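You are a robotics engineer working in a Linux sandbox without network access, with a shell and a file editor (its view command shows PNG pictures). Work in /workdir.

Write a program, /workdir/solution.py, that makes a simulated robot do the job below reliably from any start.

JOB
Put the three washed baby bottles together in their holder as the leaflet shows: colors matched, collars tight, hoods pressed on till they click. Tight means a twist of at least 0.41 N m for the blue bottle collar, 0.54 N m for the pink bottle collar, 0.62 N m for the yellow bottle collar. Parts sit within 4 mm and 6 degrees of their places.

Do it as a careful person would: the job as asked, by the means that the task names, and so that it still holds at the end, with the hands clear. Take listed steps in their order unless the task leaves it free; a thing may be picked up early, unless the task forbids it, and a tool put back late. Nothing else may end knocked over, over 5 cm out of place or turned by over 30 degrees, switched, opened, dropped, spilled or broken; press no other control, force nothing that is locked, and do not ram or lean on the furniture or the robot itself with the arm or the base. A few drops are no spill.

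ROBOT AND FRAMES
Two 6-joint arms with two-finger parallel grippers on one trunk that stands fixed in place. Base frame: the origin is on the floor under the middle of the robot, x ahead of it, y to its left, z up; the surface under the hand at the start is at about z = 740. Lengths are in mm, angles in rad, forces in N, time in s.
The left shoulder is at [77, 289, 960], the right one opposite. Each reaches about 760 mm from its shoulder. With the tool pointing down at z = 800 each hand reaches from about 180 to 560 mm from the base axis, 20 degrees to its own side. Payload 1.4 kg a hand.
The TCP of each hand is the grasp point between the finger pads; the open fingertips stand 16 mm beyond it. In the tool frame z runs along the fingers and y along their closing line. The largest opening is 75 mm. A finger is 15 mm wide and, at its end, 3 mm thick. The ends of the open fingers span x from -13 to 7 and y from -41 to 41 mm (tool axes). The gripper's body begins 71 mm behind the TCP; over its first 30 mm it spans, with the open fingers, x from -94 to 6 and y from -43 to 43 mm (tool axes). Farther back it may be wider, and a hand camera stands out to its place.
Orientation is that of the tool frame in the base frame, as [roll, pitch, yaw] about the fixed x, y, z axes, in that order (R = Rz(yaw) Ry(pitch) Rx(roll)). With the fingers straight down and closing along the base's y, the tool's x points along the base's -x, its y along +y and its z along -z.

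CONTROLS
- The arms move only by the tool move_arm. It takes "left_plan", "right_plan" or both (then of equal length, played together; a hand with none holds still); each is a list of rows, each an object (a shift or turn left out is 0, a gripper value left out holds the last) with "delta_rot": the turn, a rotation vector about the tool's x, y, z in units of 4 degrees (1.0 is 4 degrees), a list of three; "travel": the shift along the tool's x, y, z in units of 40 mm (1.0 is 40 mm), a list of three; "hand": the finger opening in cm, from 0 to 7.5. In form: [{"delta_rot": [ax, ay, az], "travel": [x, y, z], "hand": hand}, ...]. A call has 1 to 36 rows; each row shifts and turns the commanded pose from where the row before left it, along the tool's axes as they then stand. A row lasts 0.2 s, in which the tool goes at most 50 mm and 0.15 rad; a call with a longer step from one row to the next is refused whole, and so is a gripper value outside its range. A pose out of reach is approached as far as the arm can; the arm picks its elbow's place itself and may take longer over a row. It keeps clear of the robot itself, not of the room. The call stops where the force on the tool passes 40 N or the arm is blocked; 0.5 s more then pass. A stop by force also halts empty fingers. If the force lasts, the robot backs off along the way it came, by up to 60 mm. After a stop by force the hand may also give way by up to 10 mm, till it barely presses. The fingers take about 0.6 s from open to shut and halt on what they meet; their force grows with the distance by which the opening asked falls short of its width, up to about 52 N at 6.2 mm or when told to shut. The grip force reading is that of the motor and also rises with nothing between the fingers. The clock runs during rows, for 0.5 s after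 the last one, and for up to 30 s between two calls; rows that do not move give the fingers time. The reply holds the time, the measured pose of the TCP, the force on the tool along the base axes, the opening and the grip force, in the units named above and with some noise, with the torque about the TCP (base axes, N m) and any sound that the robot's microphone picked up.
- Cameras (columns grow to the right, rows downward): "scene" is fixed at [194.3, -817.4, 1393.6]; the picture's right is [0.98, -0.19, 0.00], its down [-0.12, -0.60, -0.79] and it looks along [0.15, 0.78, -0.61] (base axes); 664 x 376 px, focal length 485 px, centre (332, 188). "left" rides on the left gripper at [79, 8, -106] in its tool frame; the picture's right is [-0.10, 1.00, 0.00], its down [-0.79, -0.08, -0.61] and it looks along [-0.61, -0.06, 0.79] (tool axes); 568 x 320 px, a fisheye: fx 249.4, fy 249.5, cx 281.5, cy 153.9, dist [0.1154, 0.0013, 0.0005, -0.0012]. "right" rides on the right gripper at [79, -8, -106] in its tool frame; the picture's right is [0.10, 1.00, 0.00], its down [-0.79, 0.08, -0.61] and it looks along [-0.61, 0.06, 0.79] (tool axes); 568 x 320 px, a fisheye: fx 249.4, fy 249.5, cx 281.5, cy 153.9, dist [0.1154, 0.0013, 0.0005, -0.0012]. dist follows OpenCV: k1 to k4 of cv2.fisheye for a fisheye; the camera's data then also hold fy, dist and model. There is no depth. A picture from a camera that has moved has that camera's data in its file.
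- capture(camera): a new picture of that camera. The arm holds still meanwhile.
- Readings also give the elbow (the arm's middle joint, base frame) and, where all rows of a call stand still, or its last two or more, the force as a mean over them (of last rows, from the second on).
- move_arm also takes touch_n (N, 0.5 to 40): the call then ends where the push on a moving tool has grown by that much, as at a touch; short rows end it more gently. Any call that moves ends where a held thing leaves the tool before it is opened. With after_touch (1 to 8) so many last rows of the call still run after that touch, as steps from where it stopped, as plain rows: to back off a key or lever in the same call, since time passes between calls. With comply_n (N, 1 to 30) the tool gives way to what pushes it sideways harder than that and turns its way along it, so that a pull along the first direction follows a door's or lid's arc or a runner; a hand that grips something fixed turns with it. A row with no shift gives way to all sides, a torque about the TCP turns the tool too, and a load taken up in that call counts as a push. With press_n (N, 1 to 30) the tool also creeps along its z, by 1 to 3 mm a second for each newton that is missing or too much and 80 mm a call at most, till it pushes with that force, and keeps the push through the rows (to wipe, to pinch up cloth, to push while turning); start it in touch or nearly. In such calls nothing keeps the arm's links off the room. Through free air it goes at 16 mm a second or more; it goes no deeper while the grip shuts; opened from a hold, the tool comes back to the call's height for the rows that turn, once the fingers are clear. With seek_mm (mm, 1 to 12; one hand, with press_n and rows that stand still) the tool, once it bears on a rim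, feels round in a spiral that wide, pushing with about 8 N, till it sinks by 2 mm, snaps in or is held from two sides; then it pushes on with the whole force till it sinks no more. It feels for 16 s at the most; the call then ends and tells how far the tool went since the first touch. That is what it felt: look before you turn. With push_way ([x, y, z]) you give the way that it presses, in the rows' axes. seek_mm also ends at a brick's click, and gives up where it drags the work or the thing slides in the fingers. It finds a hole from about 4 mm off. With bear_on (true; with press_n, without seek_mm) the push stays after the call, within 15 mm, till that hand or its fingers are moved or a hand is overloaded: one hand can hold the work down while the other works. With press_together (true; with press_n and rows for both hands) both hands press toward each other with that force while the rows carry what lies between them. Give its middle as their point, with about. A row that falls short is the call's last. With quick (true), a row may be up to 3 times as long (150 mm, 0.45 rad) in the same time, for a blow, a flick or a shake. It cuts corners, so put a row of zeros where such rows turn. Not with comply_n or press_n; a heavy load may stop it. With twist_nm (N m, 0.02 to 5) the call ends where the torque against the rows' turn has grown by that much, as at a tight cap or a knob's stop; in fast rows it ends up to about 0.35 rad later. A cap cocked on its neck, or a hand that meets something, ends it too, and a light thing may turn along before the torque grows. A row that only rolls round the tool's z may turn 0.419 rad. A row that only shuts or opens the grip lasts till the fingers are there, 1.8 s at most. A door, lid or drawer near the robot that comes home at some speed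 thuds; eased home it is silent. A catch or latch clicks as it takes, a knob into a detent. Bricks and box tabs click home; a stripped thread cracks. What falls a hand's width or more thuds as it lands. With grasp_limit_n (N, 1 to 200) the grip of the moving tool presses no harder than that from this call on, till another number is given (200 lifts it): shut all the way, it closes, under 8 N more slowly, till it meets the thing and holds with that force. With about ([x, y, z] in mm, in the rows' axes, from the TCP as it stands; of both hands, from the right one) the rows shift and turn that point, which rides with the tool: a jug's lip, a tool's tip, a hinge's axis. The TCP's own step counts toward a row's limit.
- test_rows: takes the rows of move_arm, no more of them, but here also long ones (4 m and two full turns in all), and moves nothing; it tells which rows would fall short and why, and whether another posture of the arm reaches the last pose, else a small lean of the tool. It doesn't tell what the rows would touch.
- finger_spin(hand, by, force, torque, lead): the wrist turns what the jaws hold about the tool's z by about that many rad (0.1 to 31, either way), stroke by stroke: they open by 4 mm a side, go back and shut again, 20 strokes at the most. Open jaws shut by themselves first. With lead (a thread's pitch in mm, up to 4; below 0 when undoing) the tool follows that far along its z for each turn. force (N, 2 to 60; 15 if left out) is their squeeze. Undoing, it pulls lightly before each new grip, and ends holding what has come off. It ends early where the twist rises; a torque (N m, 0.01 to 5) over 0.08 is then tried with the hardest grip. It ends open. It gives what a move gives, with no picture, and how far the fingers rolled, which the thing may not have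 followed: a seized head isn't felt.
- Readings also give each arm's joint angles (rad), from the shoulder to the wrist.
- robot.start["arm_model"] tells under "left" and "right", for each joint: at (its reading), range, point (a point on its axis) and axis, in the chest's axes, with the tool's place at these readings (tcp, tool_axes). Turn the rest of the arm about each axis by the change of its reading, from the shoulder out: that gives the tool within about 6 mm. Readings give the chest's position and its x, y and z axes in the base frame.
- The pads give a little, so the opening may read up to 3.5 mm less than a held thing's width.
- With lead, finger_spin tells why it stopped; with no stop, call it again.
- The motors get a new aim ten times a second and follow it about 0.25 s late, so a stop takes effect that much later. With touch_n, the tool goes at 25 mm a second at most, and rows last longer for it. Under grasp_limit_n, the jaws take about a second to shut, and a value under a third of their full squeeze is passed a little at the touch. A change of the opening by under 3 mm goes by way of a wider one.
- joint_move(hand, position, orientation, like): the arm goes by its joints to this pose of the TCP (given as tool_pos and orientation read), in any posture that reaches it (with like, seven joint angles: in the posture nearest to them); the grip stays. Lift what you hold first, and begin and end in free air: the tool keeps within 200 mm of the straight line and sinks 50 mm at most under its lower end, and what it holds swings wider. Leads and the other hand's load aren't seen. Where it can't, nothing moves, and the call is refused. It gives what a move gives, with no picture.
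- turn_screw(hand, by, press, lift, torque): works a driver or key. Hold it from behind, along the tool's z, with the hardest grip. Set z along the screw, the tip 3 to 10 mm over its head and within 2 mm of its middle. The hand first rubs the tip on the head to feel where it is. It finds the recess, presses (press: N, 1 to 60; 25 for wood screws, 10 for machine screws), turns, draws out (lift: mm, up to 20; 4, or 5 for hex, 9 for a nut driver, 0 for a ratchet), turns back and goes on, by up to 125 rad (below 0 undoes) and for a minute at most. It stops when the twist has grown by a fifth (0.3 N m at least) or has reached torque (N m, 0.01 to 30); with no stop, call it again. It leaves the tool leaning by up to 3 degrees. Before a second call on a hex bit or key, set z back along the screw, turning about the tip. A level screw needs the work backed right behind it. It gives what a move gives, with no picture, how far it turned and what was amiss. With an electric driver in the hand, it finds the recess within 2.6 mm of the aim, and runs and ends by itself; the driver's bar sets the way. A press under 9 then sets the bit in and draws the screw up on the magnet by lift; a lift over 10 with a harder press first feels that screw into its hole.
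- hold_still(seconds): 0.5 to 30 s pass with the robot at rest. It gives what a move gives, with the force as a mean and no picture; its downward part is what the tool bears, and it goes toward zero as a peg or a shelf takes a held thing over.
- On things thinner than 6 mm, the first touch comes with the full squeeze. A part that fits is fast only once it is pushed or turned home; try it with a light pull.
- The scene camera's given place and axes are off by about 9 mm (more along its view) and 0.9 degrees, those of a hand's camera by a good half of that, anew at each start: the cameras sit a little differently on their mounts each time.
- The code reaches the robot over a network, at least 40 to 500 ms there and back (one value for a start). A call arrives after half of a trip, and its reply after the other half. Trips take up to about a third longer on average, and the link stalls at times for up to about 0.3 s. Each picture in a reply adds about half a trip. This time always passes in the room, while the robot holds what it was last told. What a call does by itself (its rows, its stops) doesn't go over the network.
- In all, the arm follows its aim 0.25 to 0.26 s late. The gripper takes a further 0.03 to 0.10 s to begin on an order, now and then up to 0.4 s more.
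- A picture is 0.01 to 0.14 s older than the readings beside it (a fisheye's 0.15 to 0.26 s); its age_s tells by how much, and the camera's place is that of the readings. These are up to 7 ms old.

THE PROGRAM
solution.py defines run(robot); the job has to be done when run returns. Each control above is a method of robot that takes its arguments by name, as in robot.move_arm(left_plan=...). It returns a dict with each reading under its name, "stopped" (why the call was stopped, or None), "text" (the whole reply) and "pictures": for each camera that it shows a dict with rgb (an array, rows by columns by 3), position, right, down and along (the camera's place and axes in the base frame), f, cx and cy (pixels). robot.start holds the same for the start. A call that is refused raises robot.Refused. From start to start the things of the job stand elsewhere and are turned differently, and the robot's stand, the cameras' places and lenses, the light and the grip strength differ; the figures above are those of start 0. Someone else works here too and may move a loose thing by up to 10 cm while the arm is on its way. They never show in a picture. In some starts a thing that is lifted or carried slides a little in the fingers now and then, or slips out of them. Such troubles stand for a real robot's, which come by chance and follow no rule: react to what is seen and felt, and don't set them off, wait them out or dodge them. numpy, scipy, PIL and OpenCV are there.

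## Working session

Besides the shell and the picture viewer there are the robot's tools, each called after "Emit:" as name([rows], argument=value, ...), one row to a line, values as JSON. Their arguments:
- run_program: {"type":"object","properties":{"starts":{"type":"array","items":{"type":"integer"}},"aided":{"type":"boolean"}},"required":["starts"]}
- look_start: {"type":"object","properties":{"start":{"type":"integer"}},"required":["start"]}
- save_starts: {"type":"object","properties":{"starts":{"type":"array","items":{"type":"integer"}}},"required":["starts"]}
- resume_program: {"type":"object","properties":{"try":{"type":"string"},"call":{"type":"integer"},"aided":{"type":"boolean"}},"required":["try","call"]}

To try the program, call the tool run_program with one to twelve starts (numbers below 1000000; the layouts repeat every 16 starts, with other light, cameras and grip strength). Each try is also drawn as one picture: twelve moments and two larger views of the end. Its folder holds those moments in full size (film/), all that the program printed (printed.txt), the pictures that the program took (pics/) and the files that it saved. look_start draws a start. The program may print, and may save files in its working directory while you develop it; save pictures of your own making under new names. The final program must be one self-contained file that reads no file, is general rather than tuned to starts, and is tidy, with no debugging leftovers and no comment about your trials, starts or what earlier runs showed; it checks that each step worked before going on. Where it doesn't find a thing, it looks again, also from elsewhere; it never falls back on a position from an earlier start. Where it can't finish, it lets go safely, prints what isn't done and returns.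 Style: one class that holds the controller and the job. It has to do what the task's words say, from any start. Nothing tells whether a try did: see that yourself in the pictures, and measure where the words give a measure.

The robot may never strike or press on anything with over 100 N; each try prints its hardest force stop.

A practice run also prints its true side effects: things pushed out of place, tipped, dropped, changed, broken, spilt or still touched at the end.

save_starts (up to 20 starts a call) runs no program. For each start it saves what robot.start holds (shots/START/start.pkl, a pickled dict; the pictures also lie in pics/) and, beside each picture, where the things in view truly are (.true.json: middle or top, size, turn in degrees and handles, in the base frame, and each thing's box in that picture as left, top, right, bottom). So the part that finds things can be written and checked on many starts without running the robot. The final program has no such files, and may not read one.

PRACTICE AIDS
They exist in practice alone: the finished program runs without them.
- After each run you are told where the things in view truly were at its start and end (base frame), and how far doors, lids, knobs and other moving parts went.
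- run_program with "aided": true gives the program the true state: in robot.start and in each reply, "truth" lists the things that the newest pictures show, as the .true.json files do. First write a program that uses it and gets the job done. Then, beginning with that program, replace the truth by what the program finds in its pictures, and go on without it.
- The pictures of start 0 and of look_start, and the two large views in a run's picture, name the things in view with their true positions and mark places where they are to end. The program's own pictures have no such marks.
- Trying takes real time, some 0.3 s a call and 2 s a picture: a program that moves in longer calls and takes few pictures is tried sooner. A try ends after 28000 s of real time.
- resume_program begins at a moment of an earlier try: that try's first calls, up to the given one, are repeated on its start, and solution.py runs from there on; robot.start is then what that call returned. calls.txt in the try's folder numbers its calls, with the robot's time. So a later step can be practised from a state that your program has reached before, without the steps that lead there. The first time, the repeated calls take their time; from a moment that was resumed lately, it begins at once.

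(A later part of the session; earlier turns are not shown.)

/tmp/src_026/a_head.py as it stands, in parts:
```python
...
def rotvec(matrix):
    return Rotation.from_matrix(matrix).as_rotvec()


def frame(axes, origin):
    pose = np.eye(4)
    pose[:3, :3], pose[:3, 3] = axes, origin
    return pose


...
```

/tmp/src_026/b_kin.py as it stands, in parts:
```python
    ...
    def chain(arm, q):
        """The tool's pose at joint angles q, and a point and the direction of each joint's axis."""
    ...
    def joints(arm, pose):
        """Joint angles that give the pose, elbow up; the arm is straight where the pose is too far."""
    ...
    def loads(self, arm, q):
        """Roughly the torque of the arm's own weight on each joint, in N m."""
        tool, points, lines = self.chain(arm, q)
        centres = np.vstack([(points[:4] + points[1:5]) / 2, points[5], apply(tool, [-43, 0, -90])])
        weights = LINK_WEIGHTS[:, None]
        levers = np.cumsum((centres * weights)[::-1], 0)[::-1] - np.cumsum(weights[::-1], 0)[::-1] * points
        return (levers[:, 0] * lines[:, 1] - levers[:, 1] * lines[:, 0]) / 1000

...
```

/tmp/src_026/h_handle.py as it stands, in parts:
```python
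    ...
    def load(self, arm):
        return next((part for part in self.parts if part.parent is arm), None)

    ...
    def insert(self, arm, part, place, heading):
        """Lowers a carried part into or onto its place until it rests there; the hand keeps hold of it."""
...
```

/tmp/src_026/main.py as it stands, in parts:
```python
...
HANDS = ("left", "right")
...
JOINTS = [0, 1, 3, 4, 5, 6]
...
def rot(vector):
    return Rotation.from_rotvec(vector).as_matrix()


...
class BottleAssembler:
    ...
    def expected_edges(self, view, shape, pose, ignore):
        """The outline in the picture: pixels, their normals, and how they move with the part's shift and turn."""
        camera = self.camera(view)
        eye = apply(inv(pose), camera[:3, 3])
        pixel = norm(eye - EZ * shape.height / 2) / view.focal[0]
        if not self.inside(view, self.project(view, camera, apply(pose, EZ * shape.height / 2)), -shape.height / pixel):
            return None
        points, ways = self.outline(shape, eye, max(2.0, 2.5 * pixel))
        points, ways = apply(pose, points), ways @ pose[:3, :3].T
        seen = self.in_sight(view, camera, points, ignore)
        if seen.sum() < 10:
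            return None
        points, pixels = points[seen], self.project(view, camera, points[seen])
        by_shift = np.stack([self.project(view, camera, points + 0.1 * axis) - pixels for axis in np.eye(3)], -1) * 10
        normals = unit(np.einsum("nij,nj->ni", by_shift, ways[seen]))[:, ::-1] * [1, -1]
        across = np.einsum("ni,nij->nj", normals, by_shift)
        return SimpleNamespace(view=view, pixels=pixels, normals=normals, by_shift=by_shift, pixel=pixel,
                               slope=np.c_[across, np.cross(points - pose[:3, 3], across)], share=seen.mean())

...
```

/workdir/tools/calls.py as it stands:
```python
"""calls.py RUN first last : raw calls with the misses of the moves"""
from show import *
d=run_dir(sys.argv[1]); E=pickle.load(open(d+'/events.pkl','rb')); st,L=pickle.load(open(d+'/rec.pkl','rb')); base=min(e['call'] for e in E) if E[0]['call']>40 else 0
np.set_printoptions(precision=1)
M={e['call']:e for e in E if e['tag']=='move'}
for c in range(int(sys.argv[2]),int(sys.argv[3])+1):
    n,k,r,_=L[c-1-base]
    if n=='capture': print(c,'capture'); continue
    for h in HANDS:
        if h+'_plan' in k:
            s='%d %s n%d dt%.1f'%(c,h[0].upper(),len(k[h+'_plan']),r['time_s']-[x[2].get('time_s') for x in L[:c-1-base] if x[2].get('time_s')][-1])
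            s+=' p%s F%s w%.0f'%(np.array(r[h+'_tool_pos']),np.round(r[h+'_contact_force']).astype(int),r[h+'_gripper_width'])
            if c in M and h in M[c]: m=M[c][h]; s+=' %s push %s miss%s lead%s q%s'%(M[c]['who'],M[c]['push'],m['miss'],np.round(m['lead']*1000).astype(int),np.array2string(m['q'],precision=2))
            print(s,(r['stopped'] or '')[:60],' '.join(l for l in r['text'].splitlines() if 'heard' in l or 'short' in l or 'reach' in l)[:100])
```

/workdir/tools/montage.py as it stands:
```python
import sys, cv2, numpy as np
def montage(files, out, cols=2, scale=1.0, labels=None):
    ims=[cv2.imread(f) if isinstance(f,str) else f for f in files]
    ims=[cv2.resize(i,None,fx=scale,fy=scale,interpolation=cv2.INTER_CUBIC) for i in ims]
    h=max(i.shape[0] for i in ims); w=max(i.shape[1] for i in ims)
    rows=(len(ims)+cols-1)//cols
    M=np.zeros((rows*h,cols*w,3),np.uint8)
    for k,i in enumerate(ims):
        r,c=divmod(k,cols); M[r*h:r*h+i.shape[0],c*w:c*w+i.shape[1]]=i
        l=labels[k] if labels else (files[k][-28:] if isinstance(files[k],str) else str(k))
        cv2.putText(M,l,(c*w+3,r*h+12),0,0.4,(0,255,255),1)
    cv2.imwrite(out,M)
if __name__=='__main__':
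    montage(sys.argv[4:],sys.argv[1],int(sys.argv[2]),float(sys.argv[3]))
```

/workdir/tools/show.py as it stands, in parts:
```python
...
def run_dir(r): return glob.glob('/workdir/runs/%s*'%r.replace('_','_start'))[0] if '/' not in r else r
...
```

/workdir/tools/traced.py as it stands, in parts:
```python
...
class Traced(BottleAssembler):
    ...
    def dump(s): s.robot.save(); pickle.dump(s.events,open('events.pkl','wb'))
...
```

```bash
cd /workdir; export PYTHONWARNINGS=ignore; python tools/calls.py 026_20 91 101 | cut -c1-170; python tools/calls.py 026_20 122 150| cut -c1-170;  python tools/calls.py 026_20 184 200| cut -c1-170
```

```text
91 capture
92 L n4 dt2.4 p[449.7 115.2 814.4] F[1 0 1] w70  
93 L n8 dt2.4 p[450.4 117.7 876.7] F[ 0  0 -4] w70 withdraw push None miss[-0.4 -0.  -3.3] lead[ -4 -12 -13  14  -3   3] q[0.53 0.52 1.59 0.78 2.03 1.04]  
94 capture
95 L n23 dt7.3 p[ 395.1 -115.9  872.7] F[0 0 2] w40 travel push None miss[ 0.  -1.1  7.2] lead[ 3 21  3 -3 -4 -8] q[ 0.89  0.75  1.28  0.57  1.56 -0.04]  
96 capture
97 L n6 dt2.3 p[ 396.8 -114.1  840.5] F[-1  0  2] w40 reach_for push None miss[ 0.1  0.3 -1.7] lead[ -5  14  11 -10  -3  -4] q[ 0.89  0.8   1.31  0.5   1.56 -0.05]  
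98 capture
99 L n1 dt1.4 p[ 396.6 -114.   840. ] F[-3  3  2] w32  
100 L n4 dt2.1 p[ 396.2 -114.8  840.4] F[0 0 1] w40  
101 L n5 dt1.8 p[ 395.9 -111.8  857.4] F[ 0  0 -3] w40 get_clear push None miss[-1.6  2.  -7.9] lead[ -4 -16 -14  10  -1   1] q[ 0.89  0.78  1.27  0.57  1.56 -0.05]  
122 capture
123 L n23 dt6.6 p[ 452.4 -113.6  868.4] F[0 0 2] w40 travel push None miss[-0.6 -3.2  2.7] lead[ 1 21 -1  5  3  0] q[ 0.81  0.92  0.98  0.69  1.56 -0.05]  
124 capture
125 L n6 dt2.3 p[ 453.1 -110.6  843.7] F[-1  1  2] w40 reach_for push None miss[-1.3 -0.8  1.6] lead[-8 23  1 -2  1 -1] q[ 0.81  0.95  1.03  0.62  1.56 -0.05]  
126 capture
127 L n3 dt1.7 p[ 454.  -107.2  837.9] F[-6  6  0] w40 settle push None miss[-1.6  1.5 -4. ] lead[-8 15 -8  4  2 -1] q[ 0.8   0.96  1.02  0.64  1.56 -0.05]  
128 L n3 dt1.3 p[ 455.9 -108.2  839.8] F[ 0 -2 -1] w40 settle push None miss[ 0.3  0.3 -2.4] lead[ -8 -17  12  -8   0  -1] q[ 0.8   0.96  1.02  0.63  1.56 -0.05]  
129 L n3 dt1.3 p[ 453.5 -110.8  840.2] F[ 7 -5 -2] w40 settle push None miss[ 0.   0.  -2.6] lead[  4 -22  10  -4   2  -2] q[ 0.81  0.96  1.02  0.63  1.56 -0.05]  
130 L n1 dt1.2 p[ 452.5 -111.1  840.2] F[-1  1  0] w32  
131 L n4 dt2.0 p[ 452.4 -111.2  839.7] F[-1  3  0] w40  
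132 L n5 dt1.7 p[ 453.5 -107.2  858.2] F[ 1  0 -2] w40 get_clear push None miss[-1.2  1.7 -7.2] lead[ -3 -17  -9   7   3   3] q[ 0.8   0.95  0.96  0.72  1.56 -0.05]  
133 L n9 dt3.3 p[ 456.5 -109.1  868.7] F[ 5 -6  1] w40 travel push None miss[ 0.7 -0.9  0.9] lead[ -4 -19  15  -8   1   1] q[ 0.8   0.94  0.95  0.72  1.56 -0.05]  
134 capture
135 L n6 dt2.3 p[ 452.7 -111.9  848.8] F[ 0 -1  2] w40 reach_for push None miss[-0.  -0.9  5.8] lead[  2  15  16 -13   2   0] q[ 0.81  0.94  1.02  0.64  1.56 -0.05]  
136 capture
137 L n4 dt1.9 p[ 453.3 -112.7  840.5] F[-2  3  1] w40 settle push None miss[ 1.  -1.2 -2.5] lead[ 2  6 15 -9  2  1] q[ 0.81  0.96  1.01  0.63  1.56 -0.05]  
138 L n3 dt1.3 p[ 452.6 -112.   840. ] F[ 4 -3 -1] w40 settle push None miss[ 0.1 -0.5 -3.3] lead[  1 -21  22  -9   0   0] q[ 0.81  0.96  1.02  0.63  1.56 -0.05]  
139 L n3 dt1.3 p[ 453.7 -108.5  839.3] F[ 4 -2  0] w40 settle push None miss[-1.   1.2 -4.8] lead[ -4 -26  14  -3  -1   0] q[ 0.81  0.95  1.03  0.63  1.56 -0.05]  
140 L n1 dt1.1 p[ 453.4 -108.2  839.7] F[ 6 -7  1] w32  
141 L n4 dt1.7 p[ 452.7 -108.9  841. ] F[-4  4 -1] w40  
142 L n5 dt1.8 p[ 452.4 -107.2  858.9] F[ 0  0 -2] w40 get_clear push None miss[-0.9  0.7 -6.4] lead[ -4 -19  -5   5  -1   0] q[ 0.81  0.95  0.96  0.72  1.56 -0.05]  
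143 L n9 dt3.2 p[ 455.5 -109.4  868.9] F[ 6 -6  0] w40 travel push None miss[ 0.6 -0.5  0.2] lead[ -4 -19   9  -4   1   1] q[ 0.8   0.93  0.95  0.72  1.56 -0.05]  
144 capture
145 L n6 dt2.3 p[ 453.  -112.4  849.5] F[0 0 3] w40 reach_for push None miss[ 0.5 -1.1  5.4] lead[ 2 19  3 -2  0  0] q[ 0.81  0.94  1.03  0.63  1.56 -0.05]  
146 capture
147 L n4 dt1.9 p[ 451.2 -111.   841.5] F[-4  4  0] w40 settle push None miss[-1.2  0.6 -2.4] lead[ 2 11 -4 -3  0  1] q[ 0.81  0.96  1.02  0.64  1.56 -0.05]  
148 L n3 dt1.3 p[ 453.4 -109.8  842.4] F[ 2 -2 -1] w40 settle push None miss[-0.4  0.5 -2. ] lead[ -6 -14   8  -8  -4  -1] q[ 0.81  0.96  1.02  0.64  1.57 -0.05]  
149 L n3 dt1.3 p[ 455.1 -110.5  845.6] F[-2  2 -2] w40 settle push None miss[ 0.5 -0.9  0.8] lead[ -4 -17  -1 -10   0   1] q[ 0.81  0.95  1.01  0.64  1.56 -0.05]  
150 L n1 dt1.5 p[ 457.1 -112.   846.7] F[ 4 -5  0] w16  
184 capture
185 L n4 dt2.4 p[449.9 119.  875.7] F[0 0 0] w40  
186 L n4 dt1.5 p[449.1 118.8 891.4] F[ 0 -1 -3] w40 withdraw push None miss[-0.7  0.4 -3. ] lead[ -2 -14  -8   6  -1   2] q[ 0.44  0.25  2.    0.21  1.58 -0.04]  
187 capture
188 L n21 dt7.1 p[254.5 230.1 811.6] F[1 0 3] w50 travel push None miss[ 0.9 -1.4  1.8] lead[ -1  11  14 -14  -9  -4] q[ 0.18 -0.18  2.73  0.31  1.14 -1.07]  
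189 capture
190 L n9 dt2.8 p[254.4 231.5 759.4] F[0 0 2] w50 reach_for push None miss[ 0.4  0.2 -1.6] lead[ 1  3 14 -8 -4  5] q[ 0.17  0.1   2.82 -0.05  1.14 -1.08]  
191 capture
192 L n1 dt1.5 p[252.8 231.2 758.9] F[ 0 -1  2] w33  
193 L n4 dt1.7 p[254.4 230.9 759.4] F[-1  0  2] w50  
194 L n8 dt2.3 p[255.8 230.6 810.4] F[ 1  0 -3] w50 get_clear push None miss[ 1.  -0.2  0.8] lead[-6 -8 -8  8  0  2] q[ 0.17 -0.18  2.74  0.3   1.14 -1.07]  
195 L n9 dt3.5 p[254.6 231.2 813.1] F[ 0  0 -3] w50 travel push None miss[-0.2 -0.3  1.2] lead[-8 -2 -6  1 -1  0] q[ 0.17 -0.19  2.74  0.32  1.14 -1.06]  
196 capture
197 L n9 dt3.0 p[254.7 232.9 761.4] F[ 0 -1  1] w50 reach_for push None miss[ 1.1  1.4 -0.4] lead[  0   5  13 -11   0   6] q[ 0.16  0.09  2.82 -0.03  1.14 -1.07]  
198 capture
199 L n3 dt1.6 p[253.6 231.2 762.2] F[ 4  1 -2] w50 settle push None miss[ 0.   0.9 -0.2] lead[ 8 -7  7 -3  0  4] q[ 0.17  0.08  2.83 -0.04  1.14 -1.06]  
200 L n1 dt1.3 p[252.5 230.9 762. ] F[3 1 0] w26  
```

```bash
cd /workdir; export PYTHONWARNINGS=ignore; cat > /tmp/t5.py <<'E'
import sys; sys.path.insert(0,'/workdir/tools')
from show import *
np.set_printoptions(precision=1)
for r in sys.argv[1:]:
    d=run_dir(r); E=pickle.load(open(d+'/events.pkl','rb')); st,L=pickle.load(open(d+'/rec.pkl','rb')); out=[]
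    for i,e in enumerate(E):
        if e['tag']=='call' and e['name']=='fetch': tilt=e['what'].split()[5]
        if e['tag']=='call' and e['name']=='close_on' and ('nipple' in e['what'] or 'vent' in e['what']):
            h=e['what'].split()[0]; m=[x for x in E[:i] if x['tag']=='move' and h in x][-1]; I=[x for x in E[:i] if x['tag']=='inspect'][-1]
            r0,r1=L[e['call']-1][2],L[e['call']][2]; r0=r0 if 'time_s' in r0 and h+'_tool_pos' in r0 else L[e['call']-2][2]
            print(r[4:],e['call'],h[0],e['what'].split()[2][:3],tilt,'miss',m[h]['miss'],'w%.0f'%r1[h+'_gripper_width'],'moved',np.array(r1[h+'_tool_pos'])-r0[h+'_tool_pos'],'j3 %.2f'%m[h]['q'][2])
E
python /tmp/t5.py 026_18 026_20 026_22 026_24 026_31
```

```text
18 98 r ven 0.65 miss [-1.4  0.5 -0.3] w17 moved [ 0.8 -0.2  3.4] j3 0.74
18 119 r ven 0.65 miss [-0.1 -0.7 -0.3] w17 moved [1.1 0.  0.7] j3 1.30
18 140 r ven 0.65 miss [0.3 0.2 0.3] w16 moved [0.3 0.1 0.3] j3 1.67
18 163 r nip 0.50 miss [-1.  -0.4 -0.1] w26 moved [0.9 0.7 1.5] j3 1.30
18 209 r nip 0.50 miss [-0.3  0.5 -0.9] w26 moved [ 2.1 -1.3  2.8] j3 2.35
18 231 r nip 0.86 miss [-0.1 -0.1 -2.1] w33 moved [ 0.4 -0.4 -0.4] j3 0.76
18 241 r nip 0.86 miss [0.3 0.2 1.2] w26 moved [ 0.  -0.8 -1.8] j3 0.75
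20 98 l ven 0.50 miss [ 0.1  0.3 -1.7] w32 moved [-0.2  0.1 -0.5] j3 1.31
20 106 l ven 0.50 miss [-0.2 -1.   0.4] w16 moved [ 0.1  0.2 -1.1] j3 1.31
20 129 l ven 0.50 miss [ 0.   0.  -2.6] w32 moved [-1.  -0.3  0. ] j3 1.02
20 139 l ven 0.50 miss [-1.   1.2 -4.8] w32 moved [-0.3  0.3  0.4] j3 1.03
20 149 l ven 0.50 miss [ 0.5 -0.9  0.8] w16 moved [ 2.  -1.5  1.1] j3 1.01
20 172 l ven 0.65 miss [0.5 1.2 0.4] w16 moved [-0.2  0.   0. ] j3 1.02
20 191 l nip 0.50 miss [ 0.4  0.2 -1.6] w33 moved [-1.6 -0.3 -0.5] j3 2.82
20 199 l nip 0.50 miss [ 0.   0.9 -0.2] w26 moved [-1.1 -0.3 -0.2] j3 2.83
20 222 l nip 0.50 miss [ 0.6 -0.4  0.2] w32 moved [-1.   1.5 -1.2] j3 2.62
20 229 l nip 0.50 miss [ 0.3 -0.7 -0.2] w26 moved [-0.8  0.1 -0.5] j3 2.62
20 252 l nip 0.50 miss [1.5 1.1 0.3] w26 moved [-0.5  0.2  0. ] j3 2.75
22 141 r ven 0.78 miss [ 0.  -0.2  0. ] w16 moved [0.3 0.1 0.7] j3 1.65
22 163 r ven 0.86 miss [-0.1 -0.1 -0. ] w16 moved [0.  0.2 0. ] j3 2.06
22 188 l ven 0.65 miss [-0.4  0.2 -1.8] w32 moved [-0.2 -1.1  2.3] j3 0.91
22 196 l ven 0.65 miss [ 1.  -0.3  0.2] w16 moved [ 0.  -0.1 -0.1] j3 0.92
22 218 r ven 0.86 miss [ 0.9 -0.1  0.2] w16 moved [0.1 0.  0. ] j3 2.33
22 257 l nip 0.50 miss [-0.9 -0.4  0. ] w32 moved [-0.3 -0.4 -1.2] j3 1.49
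22 266 l nip 0.50 miss [-0.2 -0.2 -0.5] w26 moved [ 0.2 -0.1  0.3] j3 1.48
22 286 l nip 0.65 miss [-1.2 -0.4 -0.9] w32 moved [0.  0.  0.1] j3 2.13
22 294 l nip 0.65 miss [-0.5 -0.5  0.8] w26 moved [ 0.7 -1.1 -0.2] j3 2.13
22 316 l nip 0.94 miss [ 0.8 -0.2 -0.9] w32 moved [ 0.2 -1.5 -0.1] j3 0.69
22 326 l nip 0.94 miss [-1.2  0.6 -2.2] w33 moved [-0.2 -0.9 -0.1] j3 0.71
22 336 l nip 0.94 miss [-0.9 -1.1 -2.8] w33 moved [ 0.6 -1.8 -0.1] j3 0.70
22 345 l nip 0.94 miss [ 0.5 -0.2 -0.7] w33 moved [-0.6 -1.6 -0.4] j3 0.74
22 355 l nip 0.94 miss [-0.1  0.3 -2.3] w33 moved [-1.3 -0.5 -0.2] j3 0.73
22 365 l nip 0.94 miss [-0.9  0.1 -2.8] w33 moved [-0.5  0.3 -0.3] j3 0.73
22 374 l nip 0.94 miss [ 1.1 -0.4 -0.4] w33 moved [0.1 0.1 0.2] j3 0.72
22 384 l nip 0.94 miss [-2.   0.9 -2.4] w32 moved [0.2 0.1 0.2] j3 0.72
22 394 l nip 0.94 miss [ 1.2 -0.1  0.7] w26 moved [1.5 0.1 1. ] j3 0.69
24 37 r nip 0.86 miss [-0.4  0.1 -0.3] w32 moved [ 0.8 -0.2 -0.5] j3 0.93
24 47 r nip 0.86 miss [-0.4  0.1  0.3] w26 moved [1.2 0.7 2.2] j3 0.93
24 155 r ven 0.50 miss [ 0.1 -0.4 -1.9] w32 moved [ 0.  -0.3  0.1] j3 1.75
24 162 r ven 0.50 miss [ 0.9 -0.5  0.9] w16 moved [ 0.1  0.1 -0.7] j3 1.40
24 182 r ven 0.65 miss [-0.  -0.2 -0.4] w16 moved [2.3 0.  2.7] j3 1.96
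24 205 r ven 0.78 miss [-0.5  1.4 -0.1] w32 moved [0.1 0.  0.1] j3 1.49
24 214 r ven 0.78 miss [-0.3 -0.  -0.8] w16 moved [1.2 0.3 2. ] j3 1.50
24 234 r nip 0.50 miss [-0.8 -0.  -0.2] w26 moved [1.1 1.1 1.2] j3 1.11
24 257 r nip 0.65 miss [ 0.4 -0.3  0.9] w26 moved [0.6 0.4 0.8] j3 2.65
24 280 r nip 0.78 miss [-0.5 -0.1 -0.4] w32 moved [-0.8 -0.5 -0.4] j3 2.30
24 289 r nip 0.78 miss [1.1 0.4 0.2] w26 moved [-0.1 -0.1 -0.4] j3 2.31
31 103 l ven 0.78 miss [ 0.6  0.5 -3.5] w33 moved [-0.4 -0.4 -0.1] j3 1.00
31 112 r ven 0.78 miss [ 0.4 -1.2 -0.2] w32 moved [-0.2  0.  -0.7] j3 1.93
31 120 r ven 0.78 miss [0.4 0.8 0.3] w16 moved [1.8 0.3 1.1] j3 1.93
31 142 l ven 0.78 miss [0.4 0.8 0.3] w16 moved [-0.6  0.2 -1.5] j3 1.00
31 164 r ven 0.86 miss [ 0.2 -0.4  0.3] w16 moved [0.8 0.5 0.5] j3 1.73
31 183 l nip 0.65 miss [-0.4  0.1 -0.7] w26 moved [ 0.1 -0.1 -0.8] j3 2.08
31 215 r nip 0.78 miss [-0.4 -0.3 -0.5] w32 moved [-1.1 -1.2 -0.8] j3 1.65
31 223 r nip 0.78 miss [ 0.1  0.4 -0.3] w32 moved [ 0.2 -0.2 -0.5] j3 1.67
31 231 r nip 0.78 miss [-0.2 -0.3 -0.9] w32 moved [0.5 0.1 0.1] j3 1.66
31 239 r nip 0.78 miss [ 0.5  0.6 -0.2] w32 moved [-0.1  0.2  0.1] j3 1.67
31 247 r nip 0.78 miss [0.7 0.2 0.3] w32 moved [-0.8 -0.3 -0.9] j3 1.67
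31 255 r nip 0.78 miss [-0.1  0.  -1. ] w26 moved [0.9 1.2 0.6] j3 1.67
31 279 l nip 0.78 miss [-1.   1.8 -1.5] w26 moved [ 3.9 -0.8  2.8] j3 2.51
```

```bash
cd /workdir; export PYTHONWARNINGS=ignore; cat > tools/movedata.py <<'E'
"""collects commanded and read joint paths of runs -> /tmp/moves.pkl"""
from show import *
D=[]
for r in sys.argv[1:]:
    d=run_dir(r); E=pickle.load(open(d+'/events.pkl','rb')); st,L=pickle.load(open(d+'/rec.pkl','rb'))
    a=pickle.load(open(sorted(glob.glob(d+'/state*.pkl'))[0],'rb')); M={e['call']:e for e in E if e['tag']=='move'}
    rp=lambda r,h:frame(Rotation.from_euler('xyz',r[h+'_orientation']).as_matrix(),r[h+'_tool_pos'])
    for h in HANDS:
        arm=a.arms[h]; aim=rp(st,h); q=a.joints(arm,aim); t=0; good=True
        for c,(n,k,rep,_) in enumerate(L,1):
            if n!='move_arm': continue
            q1=a.joints(arm,rp(rep,h))
            if h+'_plan' in k:
                Q=[a.joints(arm,aim)]
                for row in k[h+'_plan']:
                    aim=aim@frame(rot(np.radians(np.array(row.get('delta_rot',[0,0,0]))*4)),np.array(row.get('travel',[0,0,0]))*40); Q.append(a.joints(arm,aim))
                if 'out of reach' in rep['text']: good=False
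                m=M.get(c,{})
                if good and not rep['stopped']: D.append(dict(run=r,hand=h,call=c,Q=np.array(Q),q0=q,q=q1,J=np.array(rep[h+'_joint angles'])[JOINTS],loads=a.loads(arm,q1),who=m.get('who'),push=m.get('push'),load=m.get(h,{}).get('load'),miss=m.get(h,{}).get('miss'),F=rep[h+'_contact_force'],t=rep['time_s'],dt=rep['time_s']-t,w=rep[h+'_gripper_width']))
                if rep['stopped']: aim=rp(rep,h); good=True
            q=q1; t=rep['time_s']
pickle.dump(D,open('/tmp/moves.pkl','wb')); print(len(D))
E
python tools/movedata.py 026_16 026_18 026_20 026_22 026_24 026_31
cat > /tmp/plot.py <<'E'
import numpy as np, cv2
def scatter(x,y,c=None,title='',xr=None,yr=None,W=420,H=300):
    im=np.full((H,W,3),255,np.uint8); x=np.array(x,float); y=np.array(y,float)
    xr=xr or (x.min()-1e-9,x.max()+1e-9); yr=yr or (y.min()-1e-9,y.max()+1e-9)
    X=lambda v:int(35+(v-xr[0])/(xr[1]-xr[0])*(W-45)); Y=lambda v:int(H-20-(v-yr[0])/(yr[1]-yr[0])*(H-40))
    for v in np.linspace(*yr,7): cv2.line(im,(35,Y(v)),(W-10,Y(v)),(225,225,225),1); cv2.putText(im,'%.3g'%v,(0,Y(v)+4),0,.35,(0,0,0))
    for v in np.linspace(*xr,5): cv2.line(im,(X(v),20),(X(v),H-20),(225,225,225),1); cv2.putText(im,'%.3g'%v,(X(v)-10,H-5),0,.35,(0,0,0))
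    P=[(0,0,220),(220,0,0),(0,160,0),(0,160,220),(200,0,200),(160,160,0),(0,0,0),(120,120,120)]
    for i in range(len(x)): cv2.circle(im,(X(x[i]),Y(y[i])),2,P[int(c[i])%8 if c is not None else 6],-1)
    cv2.putText(im,title,(40,14),0,.45,(0,0,0)); return im
def save(ims,cols,f='/workdir/view/a.png'):
    ims=ims+[ims[0]*0+255]*(-len(ims)%cols); cv2.imwrite(f,np.vstack([np.hstack(ims[i:i+cols]) for i in range(0,len(ims),cols)]))
E
cp /tmp/plot.py tools/plot.py
cat > /tmp/t6.py <<'E'
import sys; sys.path.insert(0,'/workdir/tools')
from dev import *; from plot import *
D=[d for d in pickle.load(open('/tmp/moves.pkl','rb')) if d['who'] in('travel','withdraw','reach_for','get_clear','survey','pick_up') and d['push'] is None]
ims=[]
for j in range(6):
    x=[];y=[];c=[]
    for d in D:
        Q=d['Q'][:,j]; dq=np.diff(Q); dq=dq[abs(dq)>1e-4]
        if len(dq)<2: continue
        s=np.sign(dq[-1]); k=len(dq)
        while k>0 and np.sign(dq[k-1])==s: k-=1
        if abs(dq[k:].sum())<0.05: continue
        x.append(d['loads'][j] if j in(1,2,3,4) else d['q'][j]); y.append((Q[-1]-d['q'][j])*1000); c.append(s>0)
    ims.append(scatter(x,y,c,'j%d lead vs load (blue +, red -)'%(j+1),yr=(-36,36)))
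save(ims,3)
E
python /tmp/t6.py
```

```text
3745
```

View /workdir/view/a.png

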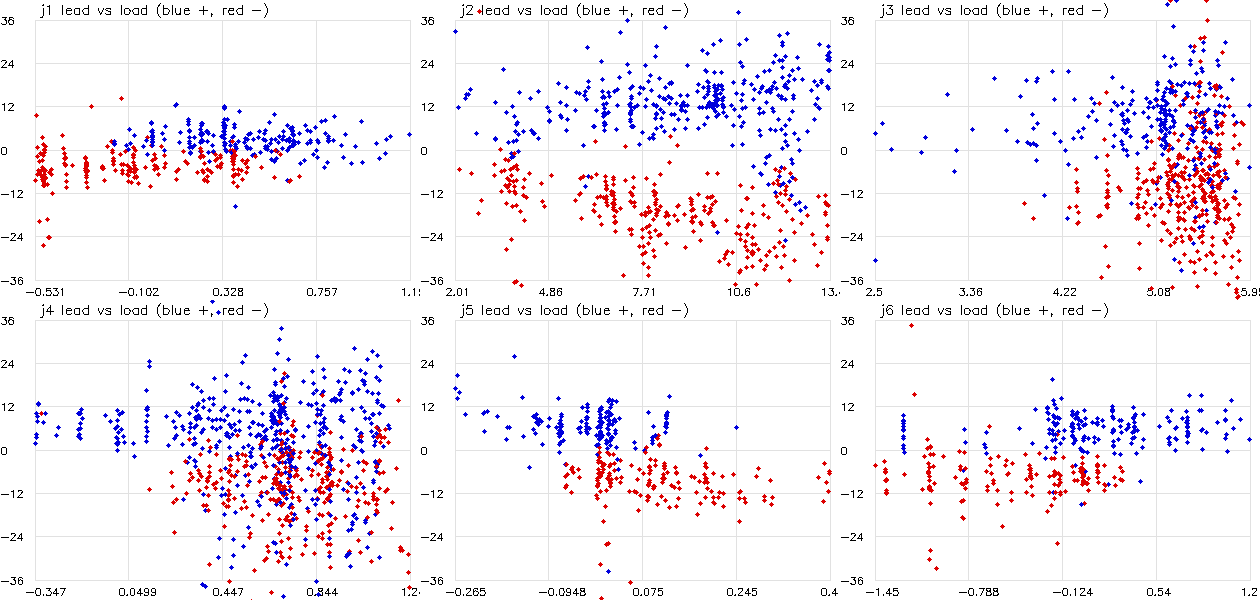

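```bash
cd /workdir; export PYTHONWARNINGS=ignore; cat > /tmp/t7.py <<'E'
import sys; sys.path.insert(0,'/workdir/tools')
from show import *; from plot import *
D=[d for d in pickle.load(open('/tmp/moves.pkl','rb')) if d['who'] in('travel','withdraw','reach_for','get_clear','survey','pick_up') and d['push'] is None]
ims=[]
for run,h in (('026_20','left'),('026_24','right'),('026_31','right'),('026_22','left')):
    a=pickle.load(open(sorted(glob.glob(run_dir(run)+'/state*.pkl'))[0],'rb')); arm=a.arms[h]
    X=[];R=[]
    for d in D:
        if d['run']!=run or d['hand']!=h or d['call']>620: continue
        lag=np.zeros(6); F=np.array([4,5+1.1*d['loads'][1],10,8,7,6.5])/1000; q=d['q0'].copy()
        for Q in d['Q']: lag=np.clip(Q-q,-F,F); q=Q-lag
        A=a.chain(arm,q)[0]; B=a.chain(arm,d['q'])[0]; X.append(d['call']); R.append(np.r_[(A-B)[:3,3],1000*rotvec(A[:3,:3]@B[:3,:3].T)])
    R=np.array(R); n=len(X)
    ims.append(scatter(X*3,R[:,:3].T.ravel(),np.repeat([0,2,1],n),run+h+' x red y green z blue',yr=(-12,12),W=620,H=240))
    ims.append(scatter(X*3,R[:,3:].T.ravel(),np.repeat([0,2,1],n),'rot mrad',yr=(-30,30),W=620,H=240))
save(ims,2)
E
python /tmp/t7.py
```

```text
(no output)
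```

View /workdir/view/a.png

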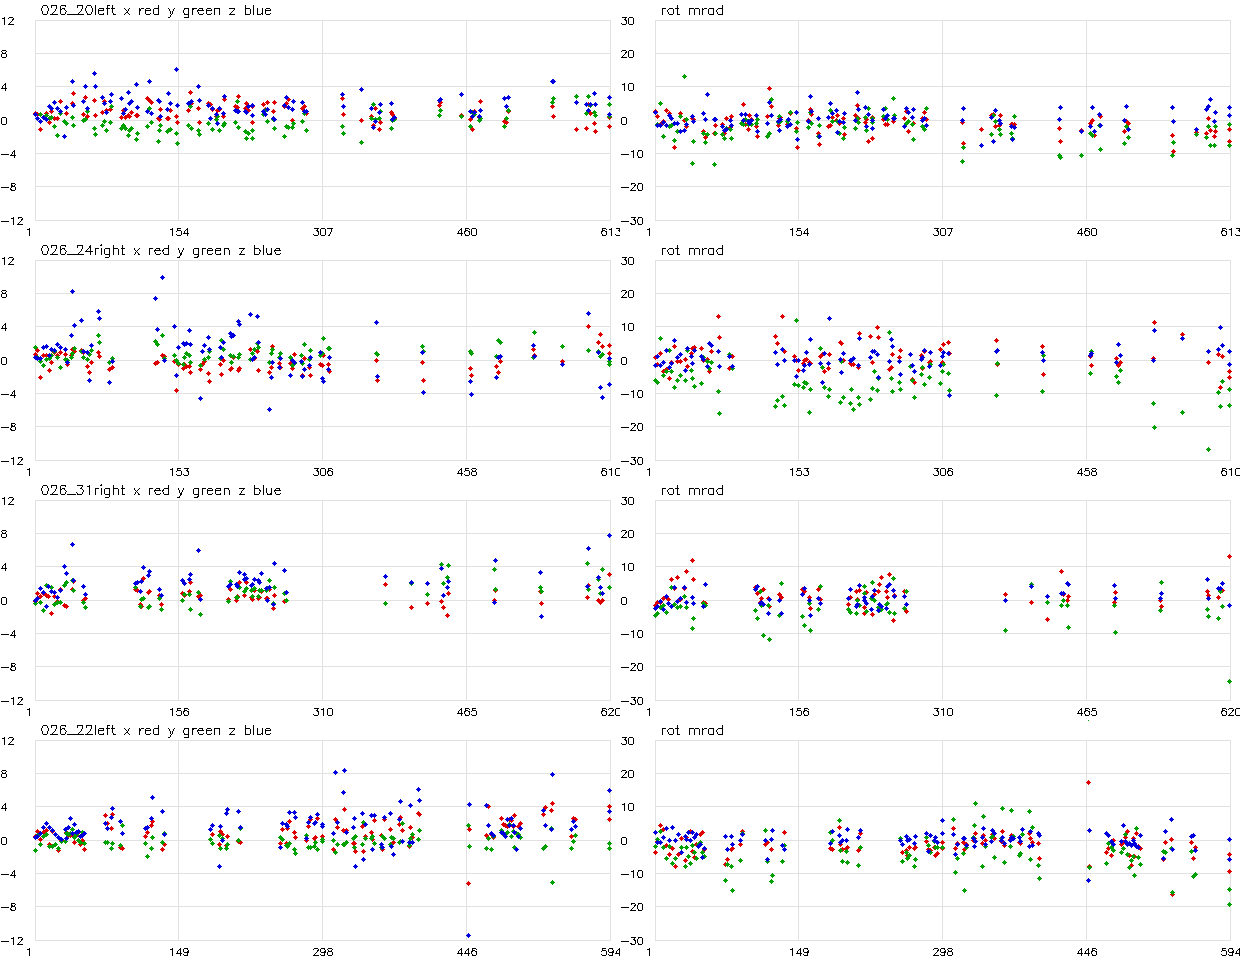

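```bash
cd /workdir; export PYTHONWARNINGS=ignore; cat > /tmp/t8.py <<'E'
import sys; sys.path.insert(0,'/workdir/tools')
from show import *; from plot import *
from scipy.optimize import least_squares
D=[d for d in pickle.load(open('/tmp/moves.pkl','rb')) if d['who'] in('travel','withdraw','reach_for','get_clear','survey','pick_up','settle') and d['push'] is None and d['call']<(160 if d['run']=='026_16' else 330)]
A={r:pickle.load(open(sorted(glob.glob(run_dir(r)+'/state*.pkl'))[0],'rb')) for r in {d['run'] for d in D}}
keys=sorted({(d['run'],d['hand']) for d in D}); N=len(D); print(N)
K=np.array([keys.index((d['run'],d['hand'])) for d in D])
Q=np.array([np.vstack([d['Q'][:1]]*(38-len(d['Q']))+[d['Q']]) for d in D]); q0=np.array([d['q0'] for d in D]); q1=np.array([d['q'] for d in D]); Ld=np.array([d['loads'] for d in D])
def jac(d):
    a=A[d['run']]; T,P,Z=a.chain(a.arms[d['hand']],d['q']); return np.vstack([np.cross(Z,T[:3,3]-P).T,Z.T*300])
J=np.array([jac(d) for d in D]); Ji=np.linalg.inv(J)
small=np.array([d['who']=='settle' for d in D])
pickle.dump((D,K,Q,q0,q1,Ld,J,Ji,small,keys),open('/tmp/fd.pkl','wb'))
def model(p,per):
    a,b,s=p[:18].reshape(3,6)/1000; off=p[18:18+6*len(keys)].reshape(-1,6); fac=p[18+6*len(keys):].reshape(-1,6)
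    F=(a+b*abs(Ld))*(1+per*fac[K]); B=s*Ld+np.einsum('nij,nj->ni',Ji,off[K]); q=q0.copy()
    for i in range(Q.shape[1]): c=Q[:,i]-B; q=c-np.clip(c-q,-F,F)
    return q,F,B
def res(p,per): return np.einsum('nij,nj->ni',J,model(p,per)[0]-q1)
for per in (0,1):
    p0=np.r_[4,5,10,8,7,6.5,0,1.1,0,0,0,0,np.zeros(6+12*len(keys))]
    r=least_squares(lambda p:np.r_[res(p,per).ravel(),(p-p0)*np.r_[[.2]*6,[.5]*12,[1.]*6*len(keys),[5.]*6*len(keys)]],p0,loss='soft_l1',max_nfev=15,diff_step=None); p=r.x
    R=res(p,per); print(p[:18].reshape(3,6)); print('rms big',R[~small].std(0),'small',R[small].std(0))
print(np.c_[p[18:18+6*len(keys)].reshape(-1,6),p[18+6*len(keys):].reshape(-1,6)])
q,F,B=model(p,1); ims=[]
for j in range(6):
    lead=(Q[:,-1,j]-B[:,j]-q1[:,j])/F[:,j]; ims.append(scatter(np.arcsinh((q1-q0)[:,j]*1000/3),lead,small,'j%d lead/F vs asinh(dq/3) blue small'%(j+1),yr=(-3,3),xr=(-6,6)))
save(ims,3)
E
time python /tmp/t8.py
```

```text
837
[[ 3.96  3.56  7.09  6.56  5.92  5.84]
 [ 0.    1.29  0.35 -0.15  7.67  0.  ]
 [-0.   -0.37 -0.23 -1.41 -2.08 -0.  ]]
rms big [1.06 0.87 1.71 0.94 1.33 0.79] small [2.57 0.92 3.48 0.89 3.77 0.63]
[[ 4.02  3.08  6.77  7.13  6.21  5.89]
 [-0.    1.37  0.43 -0.14  6.81  0.  ]
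 [ 0.   -0.38 -0.25 -0.85 -2.58 -0.  ]]
rms big [1.03 0.84 1.69 0.87 1.29 0.76] small [2.51 0.86 3.42 0.87 3.69 0.6 ]
[[ 1.08 -0.58 -0.35 -0.05  0.08  0.21  0.05  0.02 -0.09 -0.08  0.17  0.02]
 [ 0.14 -0.2   0.21 -0.23  0.7  -0.09 -0.02  0.    0.02  0.08  0.3  -0.25]
 [ 0.27 -0.07  0.    0.01  0.58 -0.51 -0.05 -0.02 -0.21 -0.06  0.03 -0.01]
 [ 0.19  0.25 -1.5  -0.11  0.31 -0.32  0.06 -0.05  0.08  0.15 -0.03  0.02]
 [ 0.41 -0.23 -0.13  0.29  0.62  0.15 -0.09  0.03  0.03 -0.19 -0.23 -0.16]
 [-0.05  0.52 -0.34  0.48  0.22  0.17 -0.01  0.    0.04 -0.14  0.2  -0.02]
 [-0.26  0.14  0.1  -0.2  -0.09  0.07 -0.16 -0.02 -0.04  0.02 -0.22  0.2 ]
 [-0.13 -0.26 -0.58  0.43 -0.56 -0.29 -0.24 -0.01 -0.06 -0.23 -0.02 -0.2 ]
 [ 1.27  0.8   0.3   0.53 -0.51  0.16 -0.01  0.07  0.06  0.27 -0.11  0.02]
 [-1.31  0.25 -0.96 -0.35 -0.71 -0.15  0.12  0.05 -0.06 -0.17  0.14 -0.16]
 [-0.13  0.66 -1.16  0.07  0.18  0.14 -0.   -0.03  0.04  0.01 -0.2   0.19]
 [-0.48  0.1  -0.33  0.09  0.5  -0.33  0.18 -0.07  0.03  0.08 -0.13  0.05]]
real	0m7.183s
user	0m6.977s
sys	0m0.160s
```

View /workdir/view/a.png

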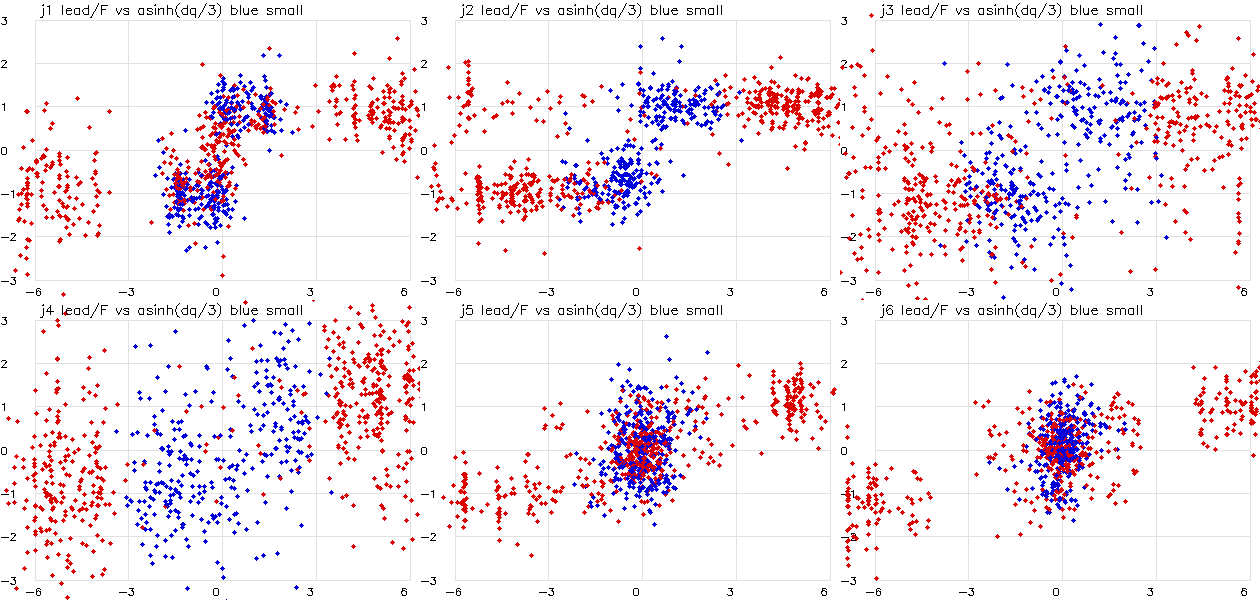

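```bash
cd /workdir; export PYTHONWARNINGS=ignore; python tools/show.py 026_24 300 362 | cut -c1-120; python tools/calls.py 026_24 312 346 | cut -c1-170; python tools/show.py 026_24 461 500 | cut -c1-120
```

```text
  301 insert R | nipple 1.07 z852.4 t0.1 err(-1.8 -0.1 -1.6) t1 o: bo1.0 ve1.6 ve1.5 bo1.2 ni1.1
  304 withdraw R | nipple 1.16 z852.6 t0.3 err(0.1 1.0 -1.4) t0 o: ve1.7 bo1.1
304 fetch yellow collar yellow bottle right 0.50 take 0.78 give 0.23 ease 1.00
  306 reach_for R | collar 0.96 z739.9 t0.0 err(0.3 0.5 -0.1) t0 o: co1.0 co1.0
  308 reach_for R | collar 0.93 z739.9 t0.0 err(0.3 0.6 -0.1) t0 o: 
  311 pick_up R | collar 0.93 z739.7 t0.1 err(-0.9 -0.2 -0.3) t0 o: 
312 fit_on right yellow collar yellow bottle 0.23
  314 insert R | collar 0.84 z907.5 t1.0 err(0.5 0.3 0.5) t0 | bottle 1.12 z745.7 t0.8 err(1.5 0.4 -0.3) t0 || est(3.7 0
  316 insert R | collar 0.83 z856.3 t1.2 err(0.2 -0.2 -0.7) t0 o: bo1.3 ve1.5 bo1.3 ni0.8 ni1.1 cu0.7 cu1.1
  322 insert R | collar 0.85 z854.9 t0.6 err(-0.6 0.8 -1.1) t1 o: bo1.3 ve1.5 bo1.3 ni0.5 ni1.0 cu0.7
  324 insert R | collar 0.85 z855.9 t2.6 err(-0.5 0.2 -0.1) t2 o: bo1.2 ve1.5 bo1.3 ni0.8 ni1.0 cu0.8 cu1.0
  330 insert R | collar 0.87 z855.3 t0.5 err(0.0 0.8 -0.7) t2 o: bo1.2 ve1.5 bo1.2 ni0.6 ni0.9 cu0.7
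  332 insert R | collar 0.82 z855.1 t2.7 err(-0.7 0.5 1.1) t2 o: bo1.2 ve1.4 bo1.3 ni0.9 ni0.9 cu0.7 cu0.8
  338 insert R | collar 0.86 z855.0 t0.4 err(-0.8 -0.1 -1.0) t2 o: bo1.3 ve1.4 bo1.3 ni0.7 ni0.9 cu0.8
  340 insert R | collar 0.87 z859.2 t1.9 err(-0.9 -0.3 0.2) t1 o: bo1.2 ve1.5 bo1.3 ni0.7 ni1.0 cu0.7 cu0.9
  346 insert R | collar 0.84 z855.4 t0.5 err(-0.6 0.0 -0.6) t2 o: bo1.2 ve1.4 bo1.2 ni0.7 ni0.9 cu0.7
  348 insert R | collar 0.82 z856.2 t2.0 err(-0.9 -0.5 0.2) t1 o: bo1.2 ve1.4 bo1.3 ni0.7 ni1.0 cu0.8 cu1.0
  354 insert R | collar 0.86 z855.9 t0.1 err(-0.6 0.4 -0.1) t2 o: bo1.2 ve1.7 ve1.5 bo1.2 ni0.7 ni0.9 cu0.7
  356 insert R | collar 0.84 z856.1 t2.3 err(-1.9 0.0 -0.9) t1 o: bo1.3 ve1.4 bo1.3 ni0.8 ni0.9 cu0.7 cu1.0
  362 insert R | collar 0.87 z855.4 t0.4 err(-0.9 0.6 -0.6) t2 o: bo1.2 ve1.5 bo1.2 ni0.6 ni0.9 cu0.7
362 Trying again: the yellow collar does not go in.
362 get_clear 
312 R n5 dt1.7 p[355.4   5.4 784.9] F[ 1  0 -3] w48 pick_up push None miss[-1.9 -1.9 -4.6] lead[  7 -16  -9   7   0   2] q[ 0.8   0.53  2.06 -0.02  1.58  0.01]  
313 R n26 dt6.0 p[ 612.  -174.4  936.3] F[-7 -1 -1] w48 travel push None miss[ 3.3 -0.5  1.2] lead[ 1 -8 26 -7  8  8] q[ 0.23  0.87  0.81  0.89  1.57 -0.01]  
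314 capture
315 R n10 dt3.2 p[ 610.5 -171.1  885.7] F[3 0 3] w48 insert push None miss[ 1.5 -0.3 -7. ] lead[ 7 -5 21 -3 15  4] q[0.23 0.86 1.03 0.68 1.58 0.01]  
316 capture
317 R n4 dt2.2 p[ 609.3 -169.4  888.5] F[-9 -2 -2] w48 settle push None miss[-1.4 -0.4 -2.6] lead[  8   6 -11   7  13   4] q[0.24 0.87 1.   0.71 1.59 0.01]  
318 R n3 dt1.2 p[ 611.7 -169.   893.7] F[1 0 0] w48 settle push None miss[1.  0.  2.5] lead[  7 -14   3  -2   9   4] q[0.24 0.87 0.98 0.72 1.59 0.  ]  
319 R n3 dt1.2 p[ 611.3 -169.2  891.6] F[5 1 1] w48 settle push None miss[0.6 0.  0.7] lead[  7 -23  18 -15  10   5] q[0.24 0.88 0.98 0.72 1.59 0.  ]  
320 R n7 dt2.0 p[ 612.4 -169.   886.1] F[5 1 3] w48 insert push 0 miss[ 2.1  0.3 11.8] lead[  7  -3  20 -15   8   4] q[0.24 0.85 1.06 0.64 1.59 0.  ]  
321 R n7 dt2.0 p[ 611.3 -168.9  884.3] F[ 2 -1  6] w48 insert push 4 miss[-1.1  0.1 -1.7] lead[  6  -2  12 -11   6   3] q[0.24 0.85 1.06 0.64 1.6  0.01]  
322 capture
323 R n4 dt2.1 p[ 603.4 -171.2  885.4] F[-5 -2 -2] w48 insert push None miss[-2.5 -0.9 -6.6] lead[  5 -16 -11   5   4   3] q[0.24 0.85 1.05 0.68 1.6  0.01]  
324 capture
325 R n4 dt2.1 p[ 606.6 -173.   885.6] F[ 4  1 -2] w48 settle push None miss[-0.8  0.6 -6.4] lead[ -6 -22   9  -8  -8   5] q[0.23 0.84 1.06 0.66 1.59 0.  ]  
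326 R n4 dt1.4 p[ 606.8 -174.7  887.5] F[ 0  1 -2] w48 settle push None miss[-0.6 -1.  -4.6] lead[ -4 -24  13 -12  -8   4] q[0.23 0.84 1.06 0.67 1.59 0.  ]  
327 R n4 dt1.4 p[ 609.1 -170.   898.3] F[ 5  0 -2] w48 settle push None miss[2.2 0.3 5.4] lead[  4 -14  -6  -6  -7   3] q[0.24 0.82 1.06 0.66 1.59 0.01]  
328 R n9 dt2.4 p[ 611.2 -169.   885.8] F[6 1 5] w48 insert push 0 miss[ 5.1  1.6 11.8] lead[ 4 27 17  1 -4  3] q[0.24 0.83 1.11 0.59 1.58 0.01]  
329 R n7 dt2.0 p[ 610.8 -169.1  884.4] F[5 1 9] w48 insert push 4 miss[-0.4  0.1 -1.2] lead[ 4 26 14  3 -3  3] q[0.24 0.83 1.11 0.59 1.58 0.01]  
330 capture
331 R n4 dt2.2 p[ 603.3 -170.8  883.5] F[-8 -3 -1] w48 insert push None miss[-3.4 -0.9 -6.8] lead[ 4 14 -8  1 -3  4] q[0.24 0.84 1.06 0.67 1.58 0.  ]  
332 capture
333 R n4 dt2.1 p[ 606.2 -170.4  886.3] F[ 0  1 -1] w48 settle push None miss[-1.5 -0.6 -5.7] lead[  4 -16   9 -10  -4   5] q[0.24 0.84 1.07 0.65 1.58 0.  ]  
334 R n4 dt1.4 p[ 610.5 -169.5  896.1] F[ 0  0 -2] w48 settle push None miss[2.7 0.6 3.4] lead[  5 -11 -10   2  -3   4] q[0.24 0.82 1.07 0.64 1.58 0.01]  
335 R n3 dt1.2 p[ 608.  -169.6  893.1] F[6 1 1] w48 settle push None miss[0.6 0.1 1.2] lead[ 3 13  8 10 -4  4] q[0.24 0.83 1.07 0.65 1.58 0.01]  
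336 R n8 dt2.2 p[ 610.9 -169.5  885.9] F[6 1 7] w48 insert push 0 miss[ 3.6  1.  11.6] lead[ 5 33 14 -4 -3  4] q[0.24 0.82 1.12 0.58 1.58 0.01]  
337 R n7 dt1.9 p[ 609.9 -169.   884.3] F[-3 -1  6] w48 insert push 4 miss[-0.8 -0.1 -1.6] lead[ 4 34  7  0 -2  4] q[0.24 0.82 1.13 0.58 1.58 0.  ]  
338 capture
339 R n4 dt2.1 p[ 602.9 -175.7  889.2] F[-4  0 -2] w48 insert push None miss[-3.6  0.  -2.2] lead[ -5  -2 -20  10  -4  -5] q[ 0.23  0.81  1.11  0.64  1.58 -0.  ]  
340 capture
341 R n4 dt2.0 p[ 613.  -175.3  904.6] F[-7 -1 -2] w48 settle push None miss[ 5.2 -0.  11.5] lead[-3 18 -1  4 -3 -4] q[ 0.23  0.81  1.07  0.64  1.58 -0.  ]  
342 R n5 dt1.6 p[ 610.6 -172.2  900.8] F[6 1 1] w48 settle push None miss[ 3.8 -0.1  8.2] lead[ 5  0 15 -5 -4 -3] q[ 0.23  0.81  1.08  0.63  1.58 -0.  ]  
343 R n4 dt1.4 p[ 605.2 -172.9  889.8] F[-2  0  0] w48 settle push None miss[-1.5 -0.8 -1.8] lead[ 6 16  3  5 -3 -4] q[ 0.23  0.81  1.11  0.63  1.58 -0.  ]  
344 R n7 dt2.0 p[ 610.6 -171.4  886.1] F[2 0 5] w48 insert push 0 miss[ 4.4  0.8 13.1] lead[  6  29  28 -15  -3  -4] q[ 0.23  0.82  1.13  0.58  1.58 -0.  ]  
345 R n7 dt1.9 p[ 610.  -171.4  884.3] F[0 0 8] w48 insert push 4 miss[-0.7  0.1 -2.5] lead[ 6 33 14 -2 -1 -3] q[ 0.23  0.81  1.14  0.57  1.58 -0.  ]  
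346 capture
  461 insert R | collar 0.86 z855.5 t0.4 err(-0.5 0.3 -0.5) t2 o: bo1.2 ve1.4 bo1.2 ni0.6 ni0.9 cu0.8
461 Trying again: the yellow collar does not go in.
461 get_clear 
462 fit_on right yellow collar yellow bottle 0.23
  464 insert R | collar 0.81 z917.3 t0.3 err(-0.9 0.1 0.3) t1 | bottle -- z745.2 t1.0 err(-1.9 -0.5 -0.8) t0 || est(6.9 
  466 insert R | collar 0.84 z860.6 t0.8 err(-1.4 0.5 1.6) t0 o: bo1.2 ve1.6 ve1.5 bo1.3 ni0.8 ni1.0 cu0.8
  472 insert R | collar 0.86 z854.9 t0.4 err(-0.9 -0.7 -1.1) t1 o: bo1.2 ve1.7 ve1.4 bo1.3 ni0.7 ni0.9 cu0.8
  474 insert R | collar 0.83 z856.8 t1.8 err(-1.4 -0.4 1.8) t1 o: bo1.2 ve1.5 bo1.3 ni0.8 ni1.0 cu0.6
  480 insert R | collar 0.83 z853.9 t0.1 err(-0.8 -0.3 -1.1) t1 o: bo1.2 ve1.3 bo1.2 ni0.8 ni0.9 cu0.7
  482 insert R | collar 0.67 z855.8 t2.0 err(-1.3 0.0 0.8) t1 o: bo1.2 ve1.5 bo0.8 ni0.1 ni1.0 cu0.7
  488 insert R | collar 0.81 z845.2 t1.4 err(-0.8 0.2 -0.8) t0 o: bo1.2 ve1.4 bo1.3 ni1.0 ni1.0 cu0.7 cu0.9
  491 withdraw R | collar 0.98 z846.1 t1.6 err(-0.1 0.1 0.1) t0 o: ni1.0
491 tighten yellow collar
491 run_down yellow collar
  493 reach_for R | collar 0.88 z845.4 t1.4 err(0.1 0.1 -0.6) t0 o: bo0.7 ve1.2 ni0.7 ni1.0
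  495 reach_for R | collar 0.77 z845.2 t1.1 err(0.2 0.1 -0.8) t0 o: 
```

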